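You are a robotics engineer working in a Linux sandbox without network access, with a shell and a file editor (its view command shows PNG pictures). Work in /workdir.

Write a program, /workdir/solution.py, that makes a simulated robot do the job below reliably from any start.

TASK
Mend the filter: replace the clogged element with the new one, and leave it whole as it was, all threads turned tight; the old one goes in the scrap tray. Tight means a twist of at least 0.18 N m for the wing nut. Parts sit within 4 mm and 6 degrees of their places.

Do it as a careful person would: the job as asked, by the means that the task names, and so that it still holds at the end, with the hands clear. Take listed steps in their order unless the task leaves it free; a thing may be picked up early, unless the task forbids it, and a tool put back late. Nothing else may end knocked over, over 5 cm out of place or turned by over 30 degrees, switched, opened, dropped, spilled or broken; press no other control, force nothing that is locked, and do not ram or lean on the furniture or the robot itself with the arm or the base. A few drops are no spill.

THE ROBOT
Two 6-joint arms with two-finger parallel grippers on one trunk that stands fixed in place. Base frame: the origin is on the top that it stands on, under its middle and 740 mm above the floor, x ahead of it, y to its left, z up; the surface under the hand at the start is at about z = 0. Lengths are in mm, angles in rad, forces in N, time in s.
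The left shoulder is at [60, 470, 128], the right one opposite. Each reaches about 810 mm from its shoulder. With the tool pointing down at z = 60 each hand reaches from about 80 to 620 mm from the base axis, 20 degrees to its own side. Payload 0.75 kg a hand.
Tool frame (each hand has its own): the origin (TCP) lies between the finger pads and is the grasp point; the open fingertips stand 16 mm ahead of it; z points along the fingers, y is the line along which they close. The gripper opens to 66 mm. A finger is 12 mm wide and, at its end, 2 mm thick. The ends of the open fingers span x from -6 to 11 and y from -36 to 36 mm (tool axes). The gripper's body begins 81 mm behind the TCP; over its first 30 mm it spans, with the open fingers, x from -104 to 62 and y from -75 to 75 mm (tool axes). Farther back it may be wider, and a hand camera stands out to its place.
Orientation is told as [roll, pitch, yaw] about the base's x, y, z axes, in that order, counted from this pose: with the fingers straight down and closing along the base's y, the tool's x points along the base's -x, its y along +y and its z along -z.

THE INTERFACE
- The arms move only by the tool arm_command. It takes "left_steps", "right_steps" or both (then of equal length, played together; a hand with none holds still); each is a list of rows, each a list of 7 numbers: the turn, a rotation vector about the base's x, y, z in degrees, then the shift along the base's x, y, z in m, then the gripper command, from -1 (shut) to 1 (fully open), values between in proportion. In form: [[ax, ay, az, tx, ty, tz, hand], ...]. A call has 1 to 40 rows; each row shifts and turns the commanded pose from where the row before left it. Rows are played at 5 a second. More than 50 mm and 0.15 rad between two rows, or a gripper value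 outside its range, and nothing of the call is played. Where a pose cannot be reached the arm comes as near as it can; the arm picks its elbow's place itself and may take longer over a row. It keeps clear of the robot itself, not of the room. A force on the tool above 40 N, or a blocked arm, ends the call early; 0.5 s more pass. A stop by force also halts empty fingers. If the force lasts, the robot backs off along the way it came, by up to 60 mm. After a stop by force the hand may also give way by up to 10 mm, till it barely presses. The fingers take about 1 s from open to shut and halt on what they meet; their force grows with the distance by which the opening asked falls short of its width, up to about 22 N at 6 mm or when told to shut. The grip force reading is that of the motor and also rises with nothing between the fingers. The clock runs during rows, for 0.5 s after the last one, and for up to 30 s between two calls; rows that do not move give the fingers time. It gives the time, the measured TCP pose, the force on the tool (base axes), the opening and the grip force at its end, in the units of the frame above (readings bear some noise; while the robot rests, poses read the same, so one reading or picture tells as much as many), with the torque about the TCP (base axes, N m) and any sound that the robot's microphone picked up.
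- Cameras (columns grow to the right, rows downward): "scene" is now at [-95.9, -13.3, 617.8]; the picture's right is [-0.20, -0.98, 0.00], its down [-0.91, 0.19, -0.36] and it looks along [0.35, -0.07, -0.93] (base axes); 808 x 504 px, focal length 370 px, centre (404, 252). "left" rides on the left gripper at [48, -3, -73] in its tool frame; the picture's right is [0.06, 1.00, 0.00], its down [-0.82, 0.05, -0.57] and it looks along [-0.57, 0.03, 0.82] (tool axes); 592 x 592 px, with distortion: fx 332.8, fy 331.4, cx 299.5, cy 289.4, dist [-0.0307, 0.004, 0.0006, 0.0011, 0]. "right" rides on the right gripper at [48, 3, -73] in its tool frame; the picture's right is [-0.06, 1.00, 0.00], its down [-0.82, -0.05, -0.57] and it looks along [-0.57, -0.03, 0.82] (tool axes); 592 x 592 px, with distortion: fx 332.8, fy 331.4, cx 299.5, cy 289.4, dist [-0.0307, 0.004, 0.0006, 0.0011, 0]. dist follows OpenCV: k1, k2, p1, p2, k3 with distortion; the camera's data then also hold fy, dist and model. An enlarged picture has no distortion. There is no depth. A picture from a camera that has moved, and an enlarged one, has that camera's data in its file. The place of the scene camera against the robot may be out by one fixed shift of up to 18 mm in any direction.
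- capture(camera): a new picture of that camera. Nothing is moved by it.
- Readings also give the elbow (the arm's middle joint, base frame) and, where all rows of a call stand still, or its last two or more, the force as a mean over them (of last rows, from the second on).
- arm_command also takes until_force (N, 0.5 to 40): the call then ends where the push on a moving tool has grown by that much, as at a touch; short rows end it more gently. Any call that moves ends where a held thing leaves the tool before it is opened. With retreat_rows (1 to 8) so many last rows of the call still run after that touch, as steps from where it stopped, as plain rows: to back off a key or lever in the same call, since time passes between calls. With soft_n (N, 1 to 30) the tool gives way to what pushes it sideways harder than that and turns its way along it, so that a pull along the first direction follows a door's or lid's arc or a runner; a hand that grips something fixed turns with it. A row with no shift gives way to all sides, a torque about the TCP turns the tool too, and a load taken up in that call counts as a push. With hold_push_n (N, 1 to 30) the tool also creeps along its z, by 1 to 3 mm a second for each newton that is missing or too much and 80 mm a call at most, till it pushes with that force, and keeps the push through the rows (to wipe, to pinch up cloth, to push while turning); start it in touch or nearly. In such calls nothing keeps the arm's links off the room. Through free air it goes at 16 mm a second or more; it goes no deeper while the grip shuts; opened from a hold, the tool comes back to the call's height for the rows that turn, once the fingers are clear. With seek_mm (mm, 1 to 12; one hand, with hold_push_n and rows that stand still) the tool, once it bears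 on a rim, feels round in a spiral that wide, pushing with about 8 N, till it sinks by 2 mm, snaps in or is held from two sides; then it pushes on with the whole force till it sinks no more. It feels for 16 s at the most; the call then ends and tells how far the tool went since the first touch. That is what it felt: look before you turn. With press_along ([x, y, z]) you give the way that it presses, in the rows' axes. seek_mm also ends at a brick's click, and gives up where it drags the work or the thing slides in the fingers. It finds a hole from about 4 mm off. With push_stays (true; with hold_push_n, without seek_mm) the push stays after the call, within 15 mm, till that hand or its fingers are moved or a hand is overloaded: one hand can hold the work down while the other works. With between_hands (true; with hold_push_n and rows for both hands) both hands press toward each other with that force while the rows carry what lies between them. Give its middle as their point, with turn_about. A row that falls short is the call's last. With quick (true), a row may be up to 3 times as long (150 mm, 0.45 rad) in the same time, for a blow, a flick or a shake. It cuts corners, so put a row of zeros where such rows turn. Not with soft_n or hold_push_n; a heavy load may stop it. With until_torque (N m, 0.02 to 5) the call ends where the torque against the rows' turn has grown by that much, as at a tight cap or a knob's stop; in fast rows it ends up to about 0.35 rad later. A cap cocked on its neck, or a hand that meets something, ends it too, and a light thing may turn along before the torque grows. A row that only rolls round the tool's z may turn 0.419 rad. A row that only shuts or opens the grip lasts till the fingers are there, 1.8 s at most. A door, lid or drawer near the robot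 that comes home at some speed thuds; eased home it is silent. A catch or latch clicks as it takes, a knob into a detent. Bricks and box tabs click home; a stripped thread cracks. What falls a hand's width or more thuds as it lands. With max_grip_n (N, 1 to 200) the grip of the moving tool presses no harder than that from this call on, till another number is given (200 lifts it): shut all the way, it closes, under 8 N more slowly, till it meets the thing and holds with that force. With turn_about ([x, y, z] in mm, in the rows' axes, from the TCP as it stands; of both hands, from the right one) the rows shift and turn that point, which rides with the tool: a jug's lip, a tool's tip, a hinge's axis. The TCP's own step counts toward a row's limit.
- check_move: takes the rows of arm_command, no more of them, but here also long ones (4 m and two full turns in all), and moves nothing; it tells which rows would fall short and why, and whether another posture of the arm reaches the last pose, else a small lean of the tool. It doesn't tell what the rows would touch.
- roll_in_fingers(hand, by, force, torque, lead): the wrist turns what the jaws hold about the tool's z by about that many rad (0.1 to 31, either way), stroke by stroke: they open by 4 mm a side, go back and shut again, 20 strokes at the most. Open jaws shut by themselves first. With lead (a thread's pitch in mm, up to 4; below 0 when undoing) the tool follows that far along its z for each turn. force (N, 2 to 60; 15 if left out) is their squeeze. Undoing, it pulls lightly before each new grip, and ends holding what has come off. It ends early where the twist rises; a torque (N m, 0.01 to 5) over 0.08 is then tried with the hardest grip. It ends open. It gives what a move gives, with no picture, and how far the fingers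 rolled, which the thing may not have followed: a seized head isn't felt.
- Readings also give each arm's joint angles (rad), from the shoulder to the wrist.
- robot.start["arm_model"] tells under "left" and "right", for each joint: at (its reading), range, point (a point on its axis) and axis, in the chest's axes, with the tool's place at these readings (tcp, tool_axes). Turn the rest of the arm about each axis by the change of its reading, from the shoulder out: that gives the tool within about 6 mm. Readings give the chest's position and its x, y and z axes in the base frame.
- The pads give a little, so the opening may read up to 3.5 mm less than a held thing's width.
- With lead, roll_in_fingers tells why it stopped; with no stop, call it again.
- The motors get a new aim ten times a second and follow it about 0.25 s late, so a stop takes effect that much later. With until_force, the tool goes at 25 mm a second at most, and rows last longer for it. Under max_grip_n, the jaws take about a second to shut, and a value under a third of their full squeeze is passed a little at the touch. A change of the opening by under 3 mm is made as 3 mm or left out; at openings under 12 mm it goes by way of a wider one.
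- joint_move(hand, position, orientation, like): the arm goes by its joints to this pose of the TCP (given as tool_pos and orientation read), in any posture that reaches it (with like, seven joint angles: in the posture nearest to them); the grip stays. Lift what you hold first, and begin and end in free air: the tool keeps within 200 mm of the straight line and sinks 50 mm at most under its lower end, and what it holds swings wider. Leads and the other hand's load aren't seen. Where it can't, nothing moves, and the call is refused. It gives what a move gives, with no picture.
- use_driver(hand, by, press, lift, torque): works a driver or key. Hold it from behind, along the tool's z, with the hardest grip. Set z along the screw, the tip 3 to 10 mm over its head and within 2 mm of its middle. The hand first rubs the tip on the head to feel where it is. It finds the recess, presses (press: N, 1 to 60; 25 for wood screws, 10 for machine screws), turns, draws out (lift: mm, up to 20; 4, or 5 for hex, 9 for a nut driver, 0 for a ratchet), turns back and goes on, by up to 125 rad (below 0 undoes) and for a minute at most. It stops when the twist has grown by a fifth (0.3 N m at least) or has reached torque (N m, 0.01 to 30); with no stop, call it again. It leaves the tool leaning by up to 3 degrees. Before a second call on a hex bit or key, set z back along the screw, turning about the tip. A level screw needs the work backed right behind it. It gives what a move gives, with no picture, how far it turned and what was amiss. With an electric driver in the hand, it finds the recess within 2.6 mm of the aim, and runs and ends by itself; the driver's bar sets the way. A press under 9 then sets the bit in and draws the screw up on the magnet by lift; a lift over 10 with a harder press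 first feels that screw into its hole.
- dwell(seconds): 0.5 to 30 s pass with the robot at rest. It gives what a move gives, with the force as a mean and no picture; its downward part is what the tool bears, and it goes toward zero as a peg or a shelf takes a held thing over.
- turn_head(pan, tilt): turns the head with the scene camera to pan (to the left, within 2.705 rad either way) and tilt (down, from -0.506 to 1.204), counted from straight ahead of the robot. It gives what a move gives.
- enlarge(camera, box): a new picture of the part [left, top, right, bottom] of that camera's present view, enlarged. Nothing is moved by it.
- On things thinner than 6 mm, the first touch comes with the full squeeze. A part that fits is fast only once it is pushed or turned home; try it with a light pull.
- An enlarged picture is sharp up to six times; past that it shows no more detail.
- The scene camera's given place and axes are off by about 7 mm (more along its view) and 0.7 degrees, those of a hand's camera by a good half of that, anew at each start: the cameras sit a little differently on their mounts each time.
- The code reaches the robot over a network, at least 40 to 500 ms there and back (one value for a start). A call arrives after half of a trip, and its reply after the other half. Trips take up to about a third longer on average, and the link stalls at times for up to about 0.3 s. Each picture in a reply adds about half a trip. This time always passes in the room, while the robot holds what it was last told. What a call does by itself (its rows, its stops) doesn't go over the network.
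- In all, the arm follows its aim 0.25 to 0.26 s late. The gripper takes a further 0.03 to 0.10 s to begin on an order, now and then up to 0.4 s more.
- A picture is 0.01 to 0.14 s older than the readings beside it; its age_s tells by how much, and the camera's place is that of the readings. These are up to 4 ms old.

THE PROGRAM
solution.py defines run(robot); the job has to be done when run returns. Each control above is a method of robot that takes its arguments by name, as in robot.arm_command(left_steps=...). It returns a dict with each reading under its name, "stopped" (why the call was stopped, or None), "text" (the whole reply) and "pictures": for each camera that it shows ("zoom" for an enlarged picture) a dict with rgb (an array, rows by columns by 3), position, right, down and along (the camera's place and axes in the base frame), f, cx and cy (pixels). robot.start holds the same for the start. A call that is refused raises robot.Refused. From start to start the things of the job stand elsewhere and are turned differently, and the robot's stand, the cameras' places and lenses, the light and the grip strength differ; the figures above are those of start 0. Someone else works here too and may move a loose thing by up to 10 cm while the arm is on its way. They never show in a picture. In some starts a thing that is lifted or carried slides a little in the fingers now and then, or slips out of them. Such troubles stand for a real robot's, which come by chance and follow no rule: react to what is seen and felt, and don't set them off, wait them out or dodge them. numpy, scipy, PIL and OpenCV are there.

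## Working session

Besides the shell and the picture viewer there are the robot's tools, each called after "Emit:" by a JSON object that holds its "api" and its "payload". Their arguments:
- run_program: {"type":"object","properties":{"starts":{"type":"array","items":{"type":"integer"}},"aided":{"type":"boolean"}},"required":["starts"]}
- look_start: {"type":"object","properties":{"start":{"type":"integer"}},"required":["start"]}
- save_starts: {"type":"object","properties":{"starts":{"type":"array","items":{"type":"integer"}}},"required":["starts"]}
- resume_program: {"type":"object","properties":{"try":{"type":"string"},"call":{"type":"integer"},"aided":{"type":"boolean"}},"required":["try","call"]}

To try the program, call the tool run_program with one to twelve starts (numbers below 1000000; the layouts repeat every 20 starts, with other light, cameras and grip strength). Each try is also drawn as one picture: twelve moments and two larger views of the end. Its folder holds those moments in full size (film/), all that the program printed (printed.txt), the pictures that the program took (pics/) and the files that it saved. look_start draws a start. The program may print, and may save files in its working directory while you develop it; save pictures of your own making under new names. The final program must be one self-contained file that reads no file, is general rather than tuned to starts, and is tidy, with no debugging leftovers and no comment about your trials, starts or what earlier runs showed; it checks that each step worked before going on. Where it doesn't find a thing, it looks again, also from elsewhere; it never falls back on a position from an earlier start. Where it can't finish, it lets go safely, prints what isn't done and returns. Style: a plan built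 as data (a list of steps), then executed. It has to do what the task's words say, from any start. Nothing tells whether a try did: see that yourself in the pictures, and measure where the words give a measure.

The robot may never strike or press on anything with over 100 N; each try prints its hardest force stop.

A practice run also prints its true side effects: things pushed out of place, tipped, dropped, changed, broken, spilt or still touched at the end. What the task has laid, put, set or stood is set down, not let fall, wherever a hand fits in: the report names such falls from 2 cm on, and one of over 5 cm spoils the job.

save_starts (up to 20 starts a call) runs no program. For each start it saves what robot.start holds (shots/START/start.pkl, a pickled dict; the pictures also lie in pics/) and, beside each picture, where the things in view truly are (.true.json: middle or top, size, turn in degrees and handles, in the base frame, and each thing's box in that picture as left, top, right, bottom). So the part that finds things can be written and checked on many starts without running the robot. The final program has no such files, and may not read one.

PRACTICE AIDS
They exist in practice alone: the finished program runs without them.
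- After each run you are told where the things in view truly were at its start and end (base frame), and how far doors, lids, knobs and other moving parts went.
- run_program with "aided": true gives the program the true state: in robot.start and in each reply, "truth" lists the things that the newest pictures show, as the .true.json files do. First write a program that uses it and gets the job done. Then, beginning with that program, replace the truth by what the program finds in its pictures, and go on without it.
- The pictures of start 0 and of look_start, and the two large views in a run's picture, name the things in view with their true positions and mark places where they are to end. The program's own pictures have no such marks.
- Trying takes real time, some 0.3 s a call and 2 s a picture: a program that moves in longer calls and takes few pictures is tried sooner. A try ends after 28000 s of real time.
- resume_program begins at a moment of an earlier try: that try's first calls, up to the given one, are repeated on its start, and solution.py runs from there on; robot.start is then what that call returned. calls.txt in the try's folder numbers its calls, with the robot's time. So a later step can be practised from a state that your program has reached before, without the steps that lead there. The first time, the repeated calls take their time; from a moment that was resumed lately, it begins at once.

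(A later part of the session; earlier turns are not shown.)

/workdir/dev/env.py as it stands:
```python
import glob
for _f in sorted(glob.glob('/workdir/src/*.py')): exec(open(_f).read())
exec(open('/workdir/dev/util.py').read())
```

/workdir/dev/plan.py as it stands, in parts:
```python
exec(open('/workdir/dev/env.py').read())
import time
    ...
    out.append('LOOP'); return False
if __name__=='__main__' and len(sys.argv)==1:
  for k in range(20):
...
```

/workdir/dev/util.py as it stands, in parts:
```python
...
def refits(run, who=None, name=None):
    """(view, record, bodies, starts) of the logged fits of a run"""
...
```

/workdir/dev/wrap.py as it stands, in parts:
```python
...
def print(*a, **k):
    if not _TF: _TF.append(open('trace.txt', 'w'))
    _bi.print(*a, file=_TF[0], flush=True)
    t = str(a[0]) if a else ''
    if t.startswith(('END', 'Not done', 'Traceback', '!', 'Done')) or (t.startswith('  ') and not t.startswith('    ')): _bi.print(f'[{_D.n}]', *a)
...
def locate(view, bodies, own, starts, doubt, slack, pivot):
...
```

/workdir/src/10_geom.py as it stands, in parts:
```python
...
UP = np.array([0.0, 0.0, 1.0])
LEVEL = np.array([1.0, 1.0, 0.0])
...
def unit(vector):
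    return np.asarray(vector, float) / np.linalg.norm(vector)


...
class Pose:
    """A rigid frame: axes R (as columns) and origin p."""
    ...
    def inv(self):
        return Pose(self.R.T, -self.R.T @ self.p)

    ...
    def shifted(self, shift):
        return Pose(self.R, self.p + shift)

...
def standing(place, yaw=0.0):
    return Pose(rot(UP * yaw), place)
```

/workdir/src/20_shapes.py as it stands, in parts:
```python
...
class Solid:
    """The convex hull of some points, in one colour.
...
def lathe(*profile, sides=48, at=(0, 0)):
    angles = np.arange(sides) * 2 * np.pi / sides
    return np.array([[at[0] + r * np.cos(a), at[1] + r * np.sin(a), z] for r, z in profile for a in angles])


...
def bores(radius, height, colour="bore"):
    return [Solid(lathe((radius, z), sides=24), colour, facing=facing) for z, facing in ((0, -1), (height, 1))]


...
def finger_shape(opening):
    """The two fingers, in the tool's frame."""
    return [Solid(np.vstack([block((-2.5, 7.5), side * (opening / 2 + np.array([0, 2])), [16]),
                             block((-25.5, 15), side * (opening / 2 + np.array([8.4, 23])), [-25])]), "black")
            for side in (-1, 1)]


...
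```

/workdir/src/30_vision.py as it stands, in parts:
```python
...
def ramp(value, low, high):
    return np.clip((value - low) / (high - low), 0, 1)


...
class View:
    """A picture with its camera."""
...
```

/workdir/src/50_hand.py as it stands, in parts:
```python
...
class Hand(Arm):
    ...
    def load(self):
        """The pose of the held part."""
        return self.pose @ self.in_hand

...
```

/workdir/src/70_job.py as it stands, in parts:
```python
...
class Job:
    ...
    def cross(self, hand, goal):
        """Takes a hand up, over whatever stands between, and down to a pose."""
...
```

View /tmp/m.png

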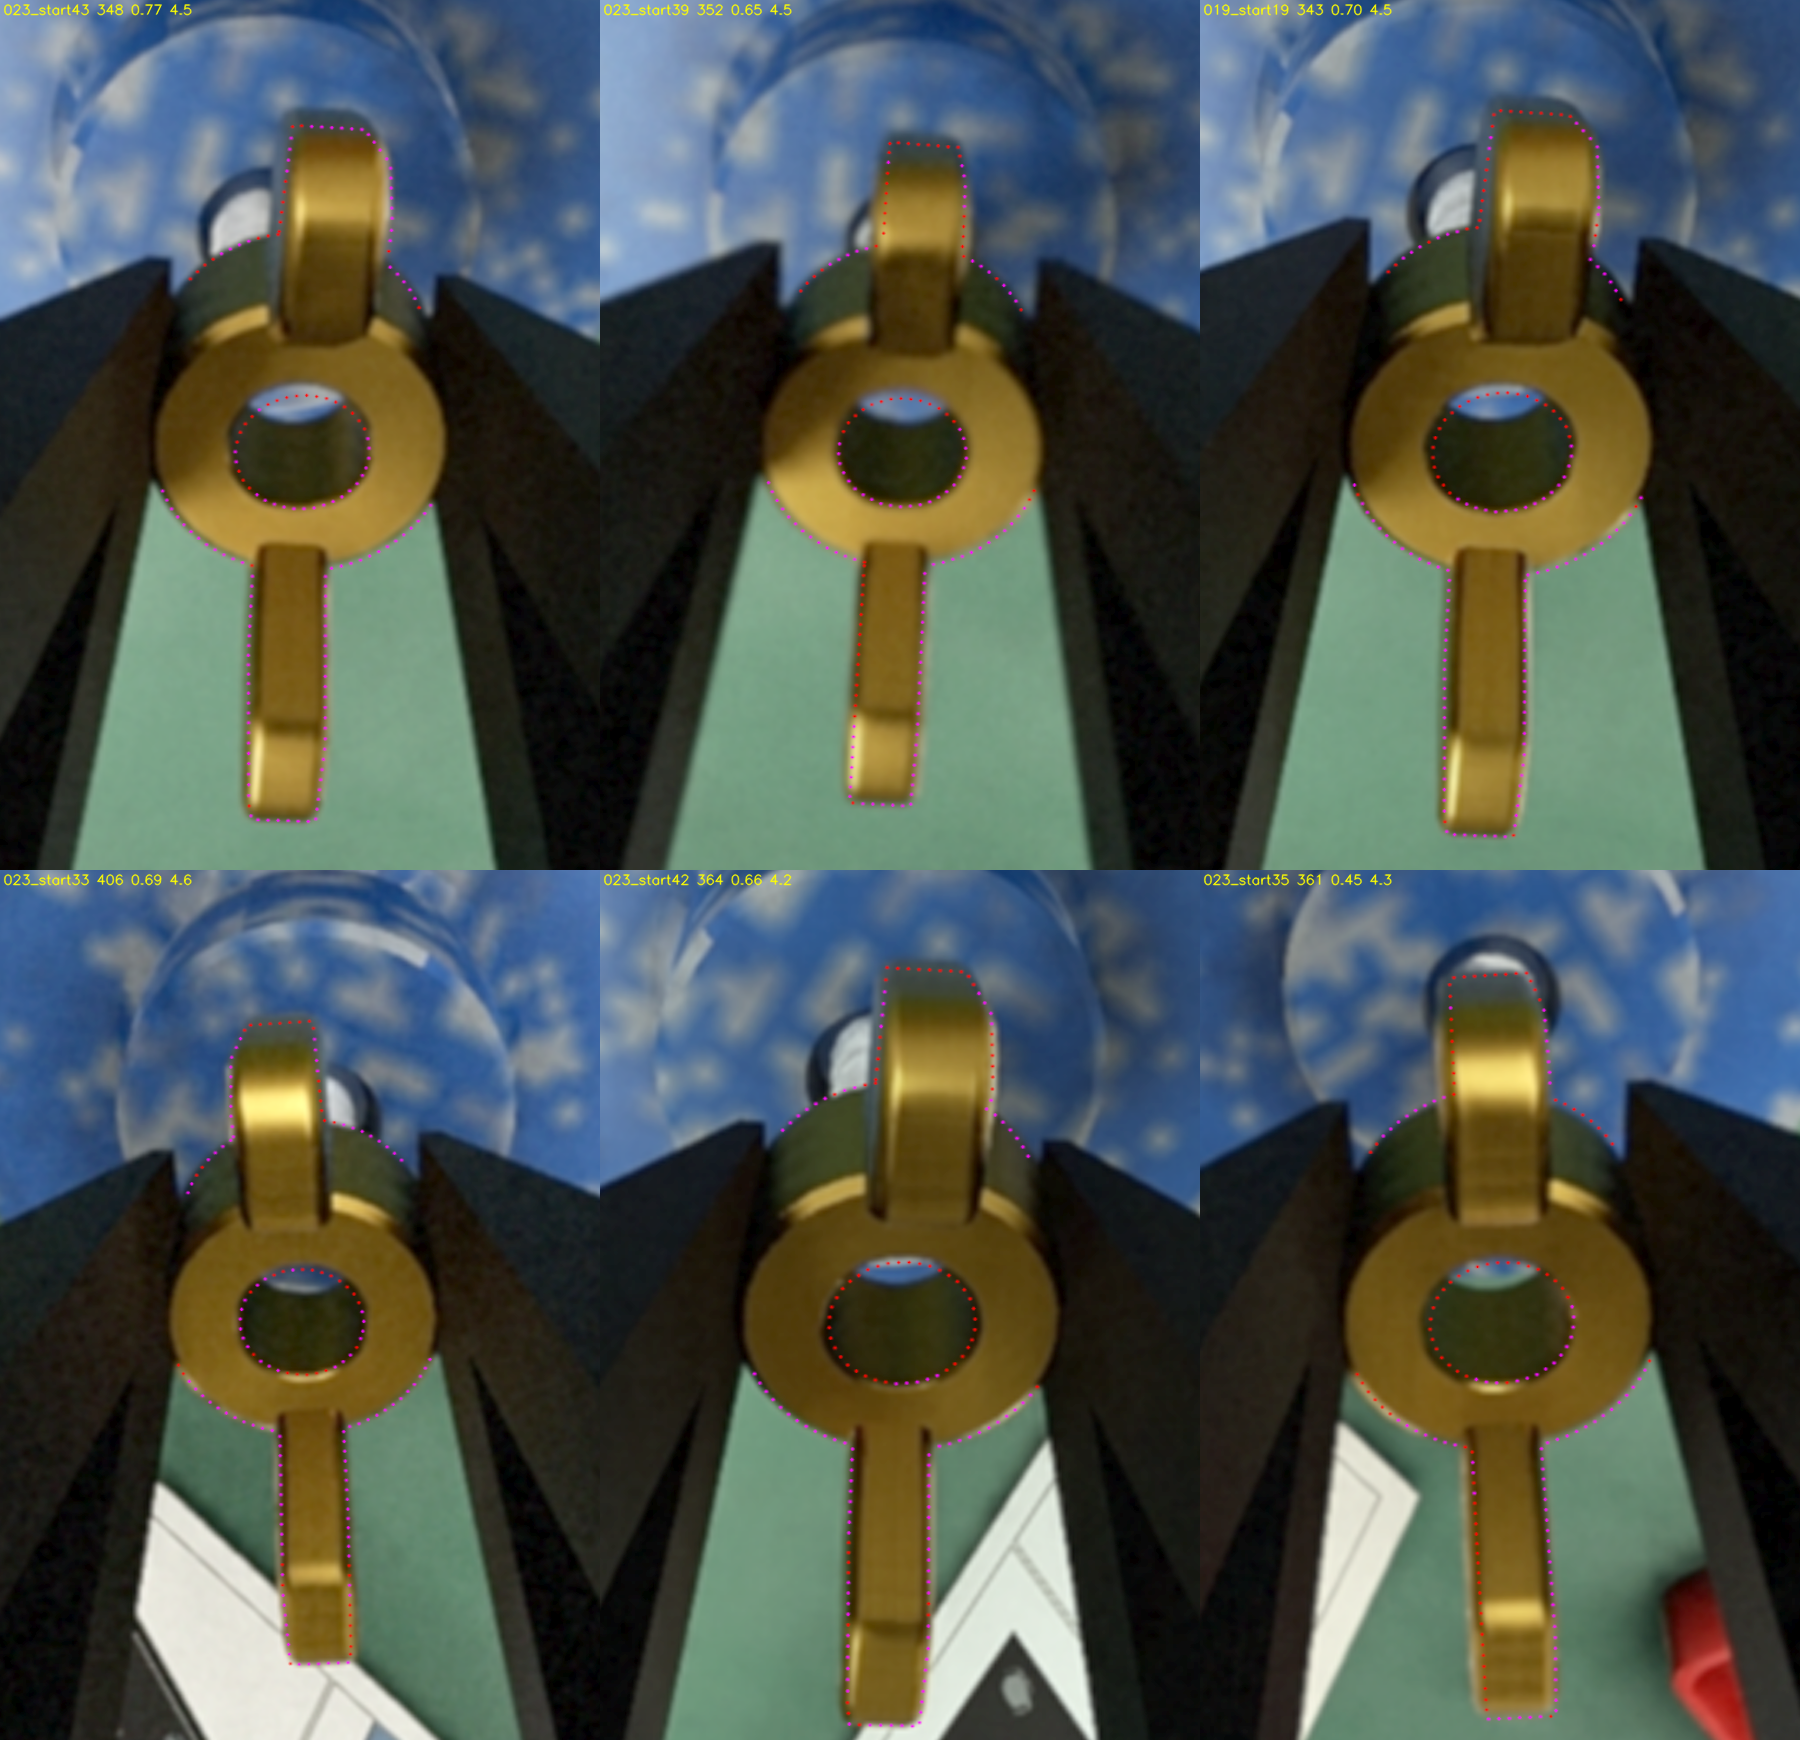

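```bash
cd /workdir && cat > /tmp/nutset.py <<'E'
exec(open('/workdir/dev/env.py').read())
out=[]
for f in sorted(glob.glob('runs/0[12][0-9]_start*/fits.pkl')):
    run=f.split('/')[1]
    if int(run[:3]) not in (19,21,22,23) or run=='022_start7': continue
    L={r['n']:r for r in pickle.load(open(f'runs/{run}/log.pkl','rb'))}
    F=pickle.load(open(f,'rb'))
    fil=next(np.array(t['centre'],float)*LEVEL for r in L.values() for t in r.get('truth') or [] if t['name']=='filter cover' and 'centre' in t)
    pins={x['n']:x for x in F if x['who']=='pin'}; done=set()
    for v,r,B,st in refits(run,['see_load'],'wing nut'):
        n=r['n']
        if n in done: continue
        done.add(n)
        t=[t for t in L[n].get('truth') or [] if t['name']=='wing nut']
        if not t or t[0]['tilt']>7 or st[0].tilt<160: continue
        tool=None
        if n in pins and t[0]['foot_top_z'][0]<180:
            p=pins[n]; s0=Pose(*p['starts'][0]); tool=(s0@Pose(*p['pose']).inv@Pose(*p['cam'])@Pose(*r['cam']).inv).shifted(-s0.p)
        v.rgb=v.rgb.astype(np.float16)
        out.append(dict(run=run,n=n,v={**v.__dict__,'camera':(v.camera.R,v.camera.p)},start=(st[0].R,st[0].p),fingers=B[1][0][0].points[:,1].max(),tool=tool and (tool.R,tool.p),true=np.array(t[0]['centre'],float)-fil,tilt=t[0]['tilt']))
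pickle.dump(out,open('/tmp/nutset.pkl','wb')); print(len(out),sum(o['tool'] is not None for o in out))
E
python3 /tmp/nutset.py
cat > /tmp/nutev.py <<'E'
exec(open('/workdir/dev/env.py').read())
S=pickle.load(open('/tmp/nutset.pkl','rb'))
for o in S:
    v=View.__new__(View); v.__dict__.update(o['v']); v.rgb=v.rgb.astype(np.float32); v.camera=Pose(*v.camera); o['view']=v
    st=Pose(*o['start'])
    if st.R[0,1]<0: st=st@standing(np.zeros(3),np.pi)
    o['st']=st
_shade=shade
def shade(rgb,colour):
    if colour=='bright':
        r,g,b=np.moveaxis(rgb+5.0,-1,0)
        return _shade(rgb,'brass')*ramp(r/g,1.02,1.15)*ramp(r,25,45)
    return _shade(rgb,colour)
def model(far=1.0,bore=4.1,top=0,topr=8.8,borecol='bore',borew=1):
    wing = ((6, 2), (6, 12), (13.5, 23.5), (20, 23.5), (21.8, 20.4), (19.1, 8.5))
    wings = [Solid(np.array([[x, side * y, z] for x in (-2, 2) for y, z in wing]), "brass", w) for side,w in ((-1,far),(1,1))]
    return wings + [Solid(lathe((9, 0), (9, 12.2)), "brass")] + ([Solid(lathe((topr,12.2)),'bright',top,facing=1)] if top else []) + [replace(s,weight=borew) for s in bores(bore, 12.2,borecol)]
def ev(shape,label,slack=[3,1,3,.5,.5,3]):
    E=[];sh=[]
    for o in S:
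        if o['tool'] is None: continue
        B=[(shape,o['st']),(finger_shape(2*abs(o['fingers'])),Pose())]
        p,s=locate(o['view'],B,0,[o['st']],8,slack,UP*12); sh.append(s); o['fit']=p
        tool=Pose(*o['tool']); e=(tool@p)(UP*12)-o['true']; fw=unit(-tool.R[:,0]*LEVEL)
        E.append([e@fw,e@np.cross(UP,fw),e[2]])
    E=np.array(E); print(label,len(E),'mean',E.mean(0),'sd',E.std(0),'max',np.abs(E[:,0]).max().round(1),'share',np.percentile(sh,[0,10,50,90]))
if __name__=='__main__':
    ev(model(),'now'); ev(model(bore=4.3),'bore4.3'); ev(model(far=0),'far0'); ev(model(far=0,bore=4.3),'far0 bore4.3')
    ev(model(far=0,bore=4.3,top=1),'far0 bore4.3 top'); ev(model(far=1,bore=4.3,top=1),'far1 bore4.3 top')
E
python3 /tmp/nutev.py
```

```text
171 69
now 69 mean [ 1.23 -0.12 -1.33] sd [0.86 0.55 0.54] max 3.2 share [0.49 0.52 0.65 0.72]
bore4.3 69 mean [ 1.15 -0.12 -1.29] sd [0.82 0.55 0.54] max 3.1 share [0.49 0.54 0.68 0.78]
far0 69 mean [ 1.49 -0.12 -1.77] sd [0.9  0.5  0.72] max 3.6 share [0.44 0.49 0.58 0.67]
far0 bore4.3 69 mean [ 1.42 -0.12 -1.71] sd [0.87 0.52 0.66] max 3.5 share [0.5  0.53 0.63 0.7 ]
far0 bore4.3 top 69 mean [ 1.15 -0.12 -1.17] sd [0.87 0.53 0.6 ] max 3.3 share [0.4  0.45 0.54 0.58]
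far1 bore4.3 top 69 mean [ 1.08 -0.1  -1.1 ] sd [0.82 0.56 0.48] max 3.0 share [0.43 0.5  0.6  0.69]
```

```bash
cd /workdir && cat > /tmp/pinev.py <<'E'
__name__='x'
exec(open('/tmp/nutev.py').read())
want={(o['run'],o['n']):o for o in S if o['tool'] is not None}
shape=model(bore=4.3)
rows=[]
for run in sorted({k[0] for k in want}):
    L={r['n']:r for r in pickle.load(open(f'runs/{run}/log.pkl','rb'))}
    fil=next(np.array(t['centre'],float)*LEVEL for r in L.values() for t in r.get('truth') or [] if t['name']=='filter cover' and 'centre' in t)
    for v,r,B,st in refits(run,['pin']):
        o=want.get((run,r['n']))
        if o is None: continue
        p,s=locate(o['view'],[(shape,o['st']),(finger_shape(2*abs(o['fingers'])),Pose())],0,[o['st']],8,[3,1,3,.5,.5,3],UP*12)
        cov=next(t for t in L[r['n']]['truth'] if t['name']=='filter cover')
        res=[]
        for w in (0.5,0.0,0.1):
            sol=[replace(x,weight=(w*(2 if x.colour=='black' else 1) if x.colour in('paint','black') else x.weight)) for x in B[0][0]]
            f,sh=locate(v,[(sol,st[0])]+B[1:],0,st,12,r['slack'],r['pivot'])
            tool=(st[0]@f.inv@v.camera@o['view'].camera.inv).shifted(-st[0].p); fw=unit(-tool.R[:,0]*LEVEL)
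            e=(tool@p)(UP*12)-o['true']; res+=[e@fw,e@np.cross(UP,fw),e[2]]
        d=np.array(cov['centre'])-fil
        rows.append(res+[d@fw,cov['tilt']]); print(run,r['n'],np.array(rows[-1]).round(1))
R=np.array(rows); print(R.mean(0),R.std(0)); print(np.polyfit(R[:,9],R[:,0],1))
E
python3 /tmp/pinev.py
```

```text
019_start0 345 [ 1.3 -0.1 -0.9  1.8  0.  -1.7  1.4 -0.1 -1.5  0.   0. ]
019_start0 350 [ 1.2  0.2 -1.2  1.9  0.3 -2.3  1.4  0.2 -1.9  0.   0. ]
019_start0 355 [ 1.4  0.6 -1.3  2.1  1.  -2.5  1.6  0.6 -2.1  0.   0. ]
019_start0 357 [ 1.   0.3 -1.   1.5  0.5 -1.9  1.2  0.3 -1.5  0.   0. ]
019_start1 328 [ 0.1 -1.4 -0.8  0.8 -0.3 -1.7  0.6 -0.8 -1.6  0.2  0. ]
019_start1 333 [ 1.3 -1.  -1.4  2.  -0.1 -2.3  1.8 -0.4 -2.2  0.2  0. ]
019_start1 335 [ 0.4 -1.2 -0.3  1.  -0.4 -1.1  0.8 -0.7 -1.   0.3  0. ]
019_start1 337 [ 1.  -1.3 -0.7  1.7 -0.6 -1.5  1.4 -0.8 -1.3  0.3  0. ]
019_start12 339 [ 1.  -1.  -0.8  1.3 -0.5 -2.1  1.1 -0.8 -1.8  0.   0. ]
019_start12 344 [ 0.6 -0.9 -0.8  0.9 -0.4 -1.7  0.8 -0.6 -1.6  0.   0. ]
019_start12 346 [ 1.6 -0.9 -0.6  1.8 -0.6 -1.6  1.7 -0.7 -1.5  0.   0. ]
019_start12 348 [ 1.6 -0.9 -1.4  1.8 -0.4 -2.4  1.7 -0.6 -2.1  0.   0. ]
019_start13 344 [-0.6 -0.5 -1.9  0.3 -0.2 -2.1 -0.  -0.2 -2.1  1.4  0. ]
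019_start13 347 [-0.3 -0.2 -1.3  0.5 -0.  -1.6  0.3  0.  -1.5  1.4  0. ]
019_start15 330 [ 1.6 -0.1 -1.8  0.1 -0.3 -2.1  0.7 -0.2 -2.  -0.9  0. ]
019_start15 335 [ 2.3  0.1 -2.   1.1  0.1 -2.3  1.8  0.2 -2.3 -0.9  0. ]
019_start19 333 [ 2.   0.2 -1.2  1.3 -0.4 -2.4  1.7 -0.1 -2.3 -1.   0. ]
019_start19 338 [ 1.6 -0.2 -1.5  1.  -0.8 -2.7  1.3 -0.6 -2.6 -1.   0. ]
019_start19 343 [ 2.  -0.1 -1.5  1.5 -0.8 -2.8  1.7 -0.5 -2.6 -1.   0. ]
019_start19 345 [ 2.5  0.3 -2.   2.  -0.2 -2.7  2.3 -0.1 -2.6 -1.   0. ]
019_start2 386 [ 0.3  0.6 -1.   0.2 -0.  -1.1  0.2  0.2 -1.1  0.   0. ]
019_start2 390 [ 0.1  0.6 -0.   0.6 -0.3 -0.2  0.2  0.2 -0.2  0.   0. ]
019_start7 340 [ 1.   0.2 -2.5  1.9 -0.2 -3.   1.5  0.  -2.9  0.   0. ]
019_start7 345 [ 0.4 -0.1 -1.8  1.5 -0.3 -2.6  0.8 -0.2 -2.2  0.   0. ]
019_start9 348 [-0.3 -0.2 -1.2  1.5  0.6 -1.9  0.   0.  -1.4  1.   0. ]
019_start9 350 [-0.1  0.3 -2.1  1.7  1.2 -2.7  0.1  0.5 -2.2  1.   0. ]
021_start0 357 [ 0.6 -0.1 -0.4  1.3  0.2 -1.3  0.7 -0.  -0.9  0.   0. ]
021_start0 359 [ 0.8 -0.3 -0.7  1.4  0.3 -1.3  1.1 -0.1 -1.1  0.   0. ]
021_start8 618 [ 1.4 -0.5 -1.8  1.  -0.1 -2.2  1.2 -0.3 -2.1  0.   0. ]
021_start8 620 [ 0.9 -0.4 -0.9  0.5  0.1 -1.4  0.8 -0.2 -1.1  0.   0. ]
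022_start10 905 [ 1.1  0.3 -1.4  1.1  0.1 -2.   1.1  0.1 -1.9  0.   0. ]
022_start10 907 [ 1.3  0.2 -1.   1.6 -0.  -1.7  1.4  0.  -1.5  0.   0. ]
022_start3 640 [ 0.7 -0.2 -1.2  1.8 -0.5 -2.2  0.9 -0.4 -1.8  0.   0. ]
022_start3 645 [ 1.2 -0.3 -1.4  2.3 -0.4 -2.5  1.4 -0.2 -2.   0.   0. ]
022_start31 1365 [-0.   0.5 -0.7  1.5  0.2 -1.3  0.5  0.2 -1.1  0.3  0. ]
022_start31 1370 [ 0.4  0.7 -1.1  2.   0.3 -1.9  1.1  0.2 -1.6  0.3  0. ]
022_start31 1374 [-0.1  0.4 -0.5  1.6  0.1 -1.2  0.7  0.1 -0.9  0.3  0. ]
023_start33 396 [ 0.7 -1.  -1.3  0.7  0.1 -1.2  0.5 -0.4 -1.3  0.7  0. ]
023_start33 401 [ 0.5 -0.4 -1.3  0.7  0.6 -1.3  0.5  0.2 -1.4  0.7  0. ]
023_start33 406 [ 0.4 -0.9 -1.2  0.6  0.1 -1.2  0.4 -0.3 -1.2  0.7  0. ]
023_start34 397 [ 0.9  0.6 -1.   0.2  0.1 -1.4  0.7  0.4 -1.3  0.5  0. ]
023_start34 400 [ 0.4  1.  -0.6  0.3  0.8 -1.1  0.4  0.9 -1.   0.5  0. ]
023_start35 361 [ 1.7 -0.1 -1.3  0.5  0.6 -2.2  1.2  0.2 -2.   0.   0. ]
023_start35 365 [ 2.1  0.1 -1.3  2.2  1.3 -2.   2.   0.4 -1.6  0.   0. ]
023_start35 369 [ 1.6 -0.3 -0.4  1.6  0.7 -1.3  1.5 -0.1 -0.6  0.   0. ]
023_start36 352 [ 1.8 -0.3 -1.4  0.6  0.4 -1.7  1.   0.3 -1.7 -1.4  0. ]
023_start36 357 [ 3.1 -0.2 -2.   2.4  0.9 -2.2  2.5  0.5 -2.2 -1.4  0. ]
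023_start36 501 [ 2.3 -0.7 -1.3  0.7  0.  -1.5  1.2 -0.1 -1.6 -1.4  0. ]
023_start36 506 [ 1.9  0.  -0.7  0.8  0.9 -1.   1.   0.8 -1.  -1.4  0. ]
023_start36 510 [ 1.6 -0.1 -1.3  0.7  0.8 -1.5  0.9  0.5 -1.5 -1.4  0. ]
023_start37 334 [ 1.1 -0.3 -2.   1.4 -0.1 -2.5  1.1 -0.2 -2.3  0.   0. ]
023_start37 339 [ 1.5 -0.2 -1.7  1.9  0.  -2.2  1.5 -0.2 -1.9  0.   0. ]
023_start38 361 [ 1.4  0.8 -2.6  1.9  0.8 -3.   1.7  0.8 -2.9  1.2  0. ]
023_start38 364 [ 0.8 -0.  -2.3  0.9 -0.6 -2.4  1.1 -0.2 -2.5  1.2  0. ]
023_start39 347 [ 1.9 -0.9 -1.   2.  -0.4 -1.8  2.  -0.6 -1.6  0.   0. ]
023_start39 352 [ 1.9 -0.9 -1.1  2.  -0.7 -1.8  2.  -0.9 -1.5  0.   0. ]
023_start40 340 [ 1.4  0.7 -1.   1.8  1.2 -1.6  1.5  0.9 -1.4  0.   0. ]
023_start40 345 [ 1.1  0.2 -1.5  1.6  0.7 -2.1  1.3  0.4 -1.9  0.   0. ]
023_start40 350 [ 1.8 -0.  -1.6  2.3  0.4 -2.2  1.9  0.1 -1.9  0.   0. ]
023_start40 355 [ 1.4 -0.1 -1.6  2.   0.5 -2.1  1.6  0.1 -1.9  0.   0. ]
023_start40 360 [ 1.7  0.6 -1.4  2.2  1.2 -2.   1.8  0.8 -1.8  0.   0. ]
023_start41 364 [ 1.1  0.3 -0.7  1.9 -1.2 -1.6  1.8 -0.4 -1.6 -0.2  0. ]
023_start41 369 [ 0.7  0.6 -0.6  1.5 -0.7 -1.5  1.4 -0.2 -1.5 -0.2  0. ]
023_start42 361 [-0.4  0.6 -1.8  0.3  0.7 -2.1  0.   0.7 -2.1  0.9  0. ]
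023_start42 364 [-0.   0.4 -2.   0.9  0.4 -2.4  0.4  0.4 -2.3  0.9  0. ]
023_start43 343 [ 2.4 -0.2 -1.2  2.1 -0.3 -1.8  2.3 -0.3 -1.7 -1.   0. ]
023_start43 348 [ 2.1 -0.5 -1.4  1.9 -0.2 -2.2  2.1 -0.4 -2.1 -1.   0. ]
023_start43 352 [ 2.4 -0.7 -2.2  2.  -0.6 -2.8  2.3 -0.6 -2.7 -1.   0. ]
023_start43 357 [ 3.1 -0.4 -1.8  2.7 -0.4 -2.6  3.  -0.4 -2.5 -1.   0. ]
[ 1.15 -0.12 -1.29  1.38  0.07 -1.92  1.21 -0.04 -1.74 -0.04  0.  ] [0.82 0.55 0.53 0.65 0.56 0.55 0.65 0.44 0.54 0.67 0.  ]
[-0.94  1.11]
```

```bash
cd /workdir && python3 - <<'E'
import pickle
L=pickle.load(open('runs/023_start43/log.pkl','rb'))
seen=set()
for r in L:
    for t in r.get('truth') or []:
        if t['name'] not in seen and 'centre' in t and t['name'] in ('wing nut','filter cover','hold-down spring','new element'): seen.add(t['name']); print(t)
E
cat /tmp/zs.py | head -40; cat > /tmp/nutev2.py <<'E'
__name__='x'
exec(open('/tmp/nutev.py').read())
def sc(shape,k): return [replace(s,points=s.points*k) for s in shape]
for k in (1,0.99,0.98,0.97):
    ev(sc(model(bore=4.3/k),k),f'scale {k}')
def model2(half=2.0,bore=4.3,hub=9,hh=12.2):
    wing = ((6, 2), (6, 12), (13.5, 23.5), (20, 23.5), (21.8, 20.4), (19.1, 8.5))
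    wings = [Solid(np.array([[x, side * y, z] for x in (-half, half) for y, z in wing]), "brass") for side in (-1,1)]
    return wings + [Solid(lathe((hub, 0), (hub, hh)), "brass")] + bores(bore, hh)
for kw in (dict(half=1.9),dict(half=2.1),dict(hub=8.8),dict(hh=12),dict(hh=11.8),dict(hh=12.6),dict(bore=4.2),dict(bore=4.4)): ev(model2(**kw),str(kw))
E
python3 /tmp/nutev2.py
```

```text
{'name': 'new element', 'centre': [151.0, -200.0, 33.0], 'size': [55.0, 55.0, 66.0], 'yaw': -95.0, 'tilt': 0, 'foot_top_z': [0.0, 66.0]}
{'name': 'filter cover', 'centre': [150.0, 0.0, 110.0], 'size': [78.0, 78.0, 68.0], 'yaw': -90.0, 'tilt': 0, 'foot_top_z': [76.0, 144.0]}
{'name': 'wing nut', 'centre': [150.0, 0.0, 156.0], 'size': [45.0, 18.0, 24.0], 'yaw': -90.0, 'tilt': 0, 'foot_top_z': [144.0, 168.0]}
{'name': 'hold-down spring', 'centre': [150.0, 0.0, 114.0], 'size': [28.0, 28.0, 16.0], 'yaw': -90.0, 'tilt': 0, 'foot_top_z': [106.0, 122.0]}
import re,glob,sys,numpy as np,collections
D=collections.defaultdict(list)
for f in sorted(glob.glob('/workdir/runs/0[12][0-9]_start*/trace.txt')):
    run=f.split('/')[-2]
    if run[:3]<'017': continue
    for l in open(f):
        m=re.search(r'sight (.*?) share ([\d.]+) moved.*? at \[(.*?)\].*TRUE\[\d+\] \[(.*?)\] z\[([\d.]+), ([\d.]+)\]',l)
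        if m:
            z=float(m.group(3).split()[2]); tz=float(m.group(5))
            if tz>35 : D[(m.group(1),int(tz) if tz in(40,106,76,144,152) else 0)].append((z-tz,run))
for k in sorted(D):
    e=np.array([a for a,_ in D[k]])
    print(k,len(e),np.percentile(e,[0,1,5,50,95,99,100]).round(1), sorted(D[k])[0][1], sorted(D[k])[-1][1])
scale 1 69 mean [ 1.15 -0.12 -1.29] sd [0.82 0.55 0.54] max 3.1 share [0.49 0.54 0.68 0.78]
scale 0.99 69 mean [ 0.69 -0.14 -0.44] sd [0.81 0.56 0.54] max 2.6 share [0.49 0.54 0.69 0.78]
scale 0.98 69 mean [ 0.27 -0.15  0.37] sd [0.8  0.57 0.56] max 2.2 share [0.49 0.55 0.7  0.78]
scale 0.97 69 mean [-0.16 -0.16  1.19] sd [0.81 0.58 0.58] max 1.8 share [0.52 0.55 0.69 0.78]
{'half': 1.9} 69 mean [ 1.12 -0.13 -1.24] sd [0.84 0.54 0.51] max 3.3 share [0.48 0.53 0.63 0.76]
{'half': 2.1} 69 mean [ 1.22 -0.11 -1.39] sd [0.82 0.56 0.6 ] max 3.2 share [0.56 0.62 0.71 0.8 ]
{'hub': 8.8} 69 mean [ 0.82 -0.11 -0.71] sd [0.85 0.56 0.54] max 2.8 share [0.51 0.55 0.68 0.77]
{'hh': 12} 69 mean [ 1.17 -0.12 -1.18] sd [0.82 0.55 0.52] max 3.0 share [0.48 0.56 0.7  0.78]
{'hh': 11.8} 69 mean [ 1.23 -0.11 -1.11] sd [0.87 0.54 0.6 ] max 3.2 share [0.42 0.54 0.7  0.78]
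{'hh': 12.6} 69 mean [ 1.27 -0.14 -1.77] sd [0.91 0.56 0.75] max 3.6 share [0.5  0.53 0.66 0.76]
{'bore': 4.2} 69 mean [ 1.18 -0.12 -1.29] sd [0.83 0.55 0.54] max 3.1 share [0.5  0.54 0.68 0.77]
{'bore': 4.4} 69 mean [ 1.15 -0.13 -1.32] sd [0.84 0.55 0.54] max 3.2 share [0.5  0.55 0.69 0.78]
```

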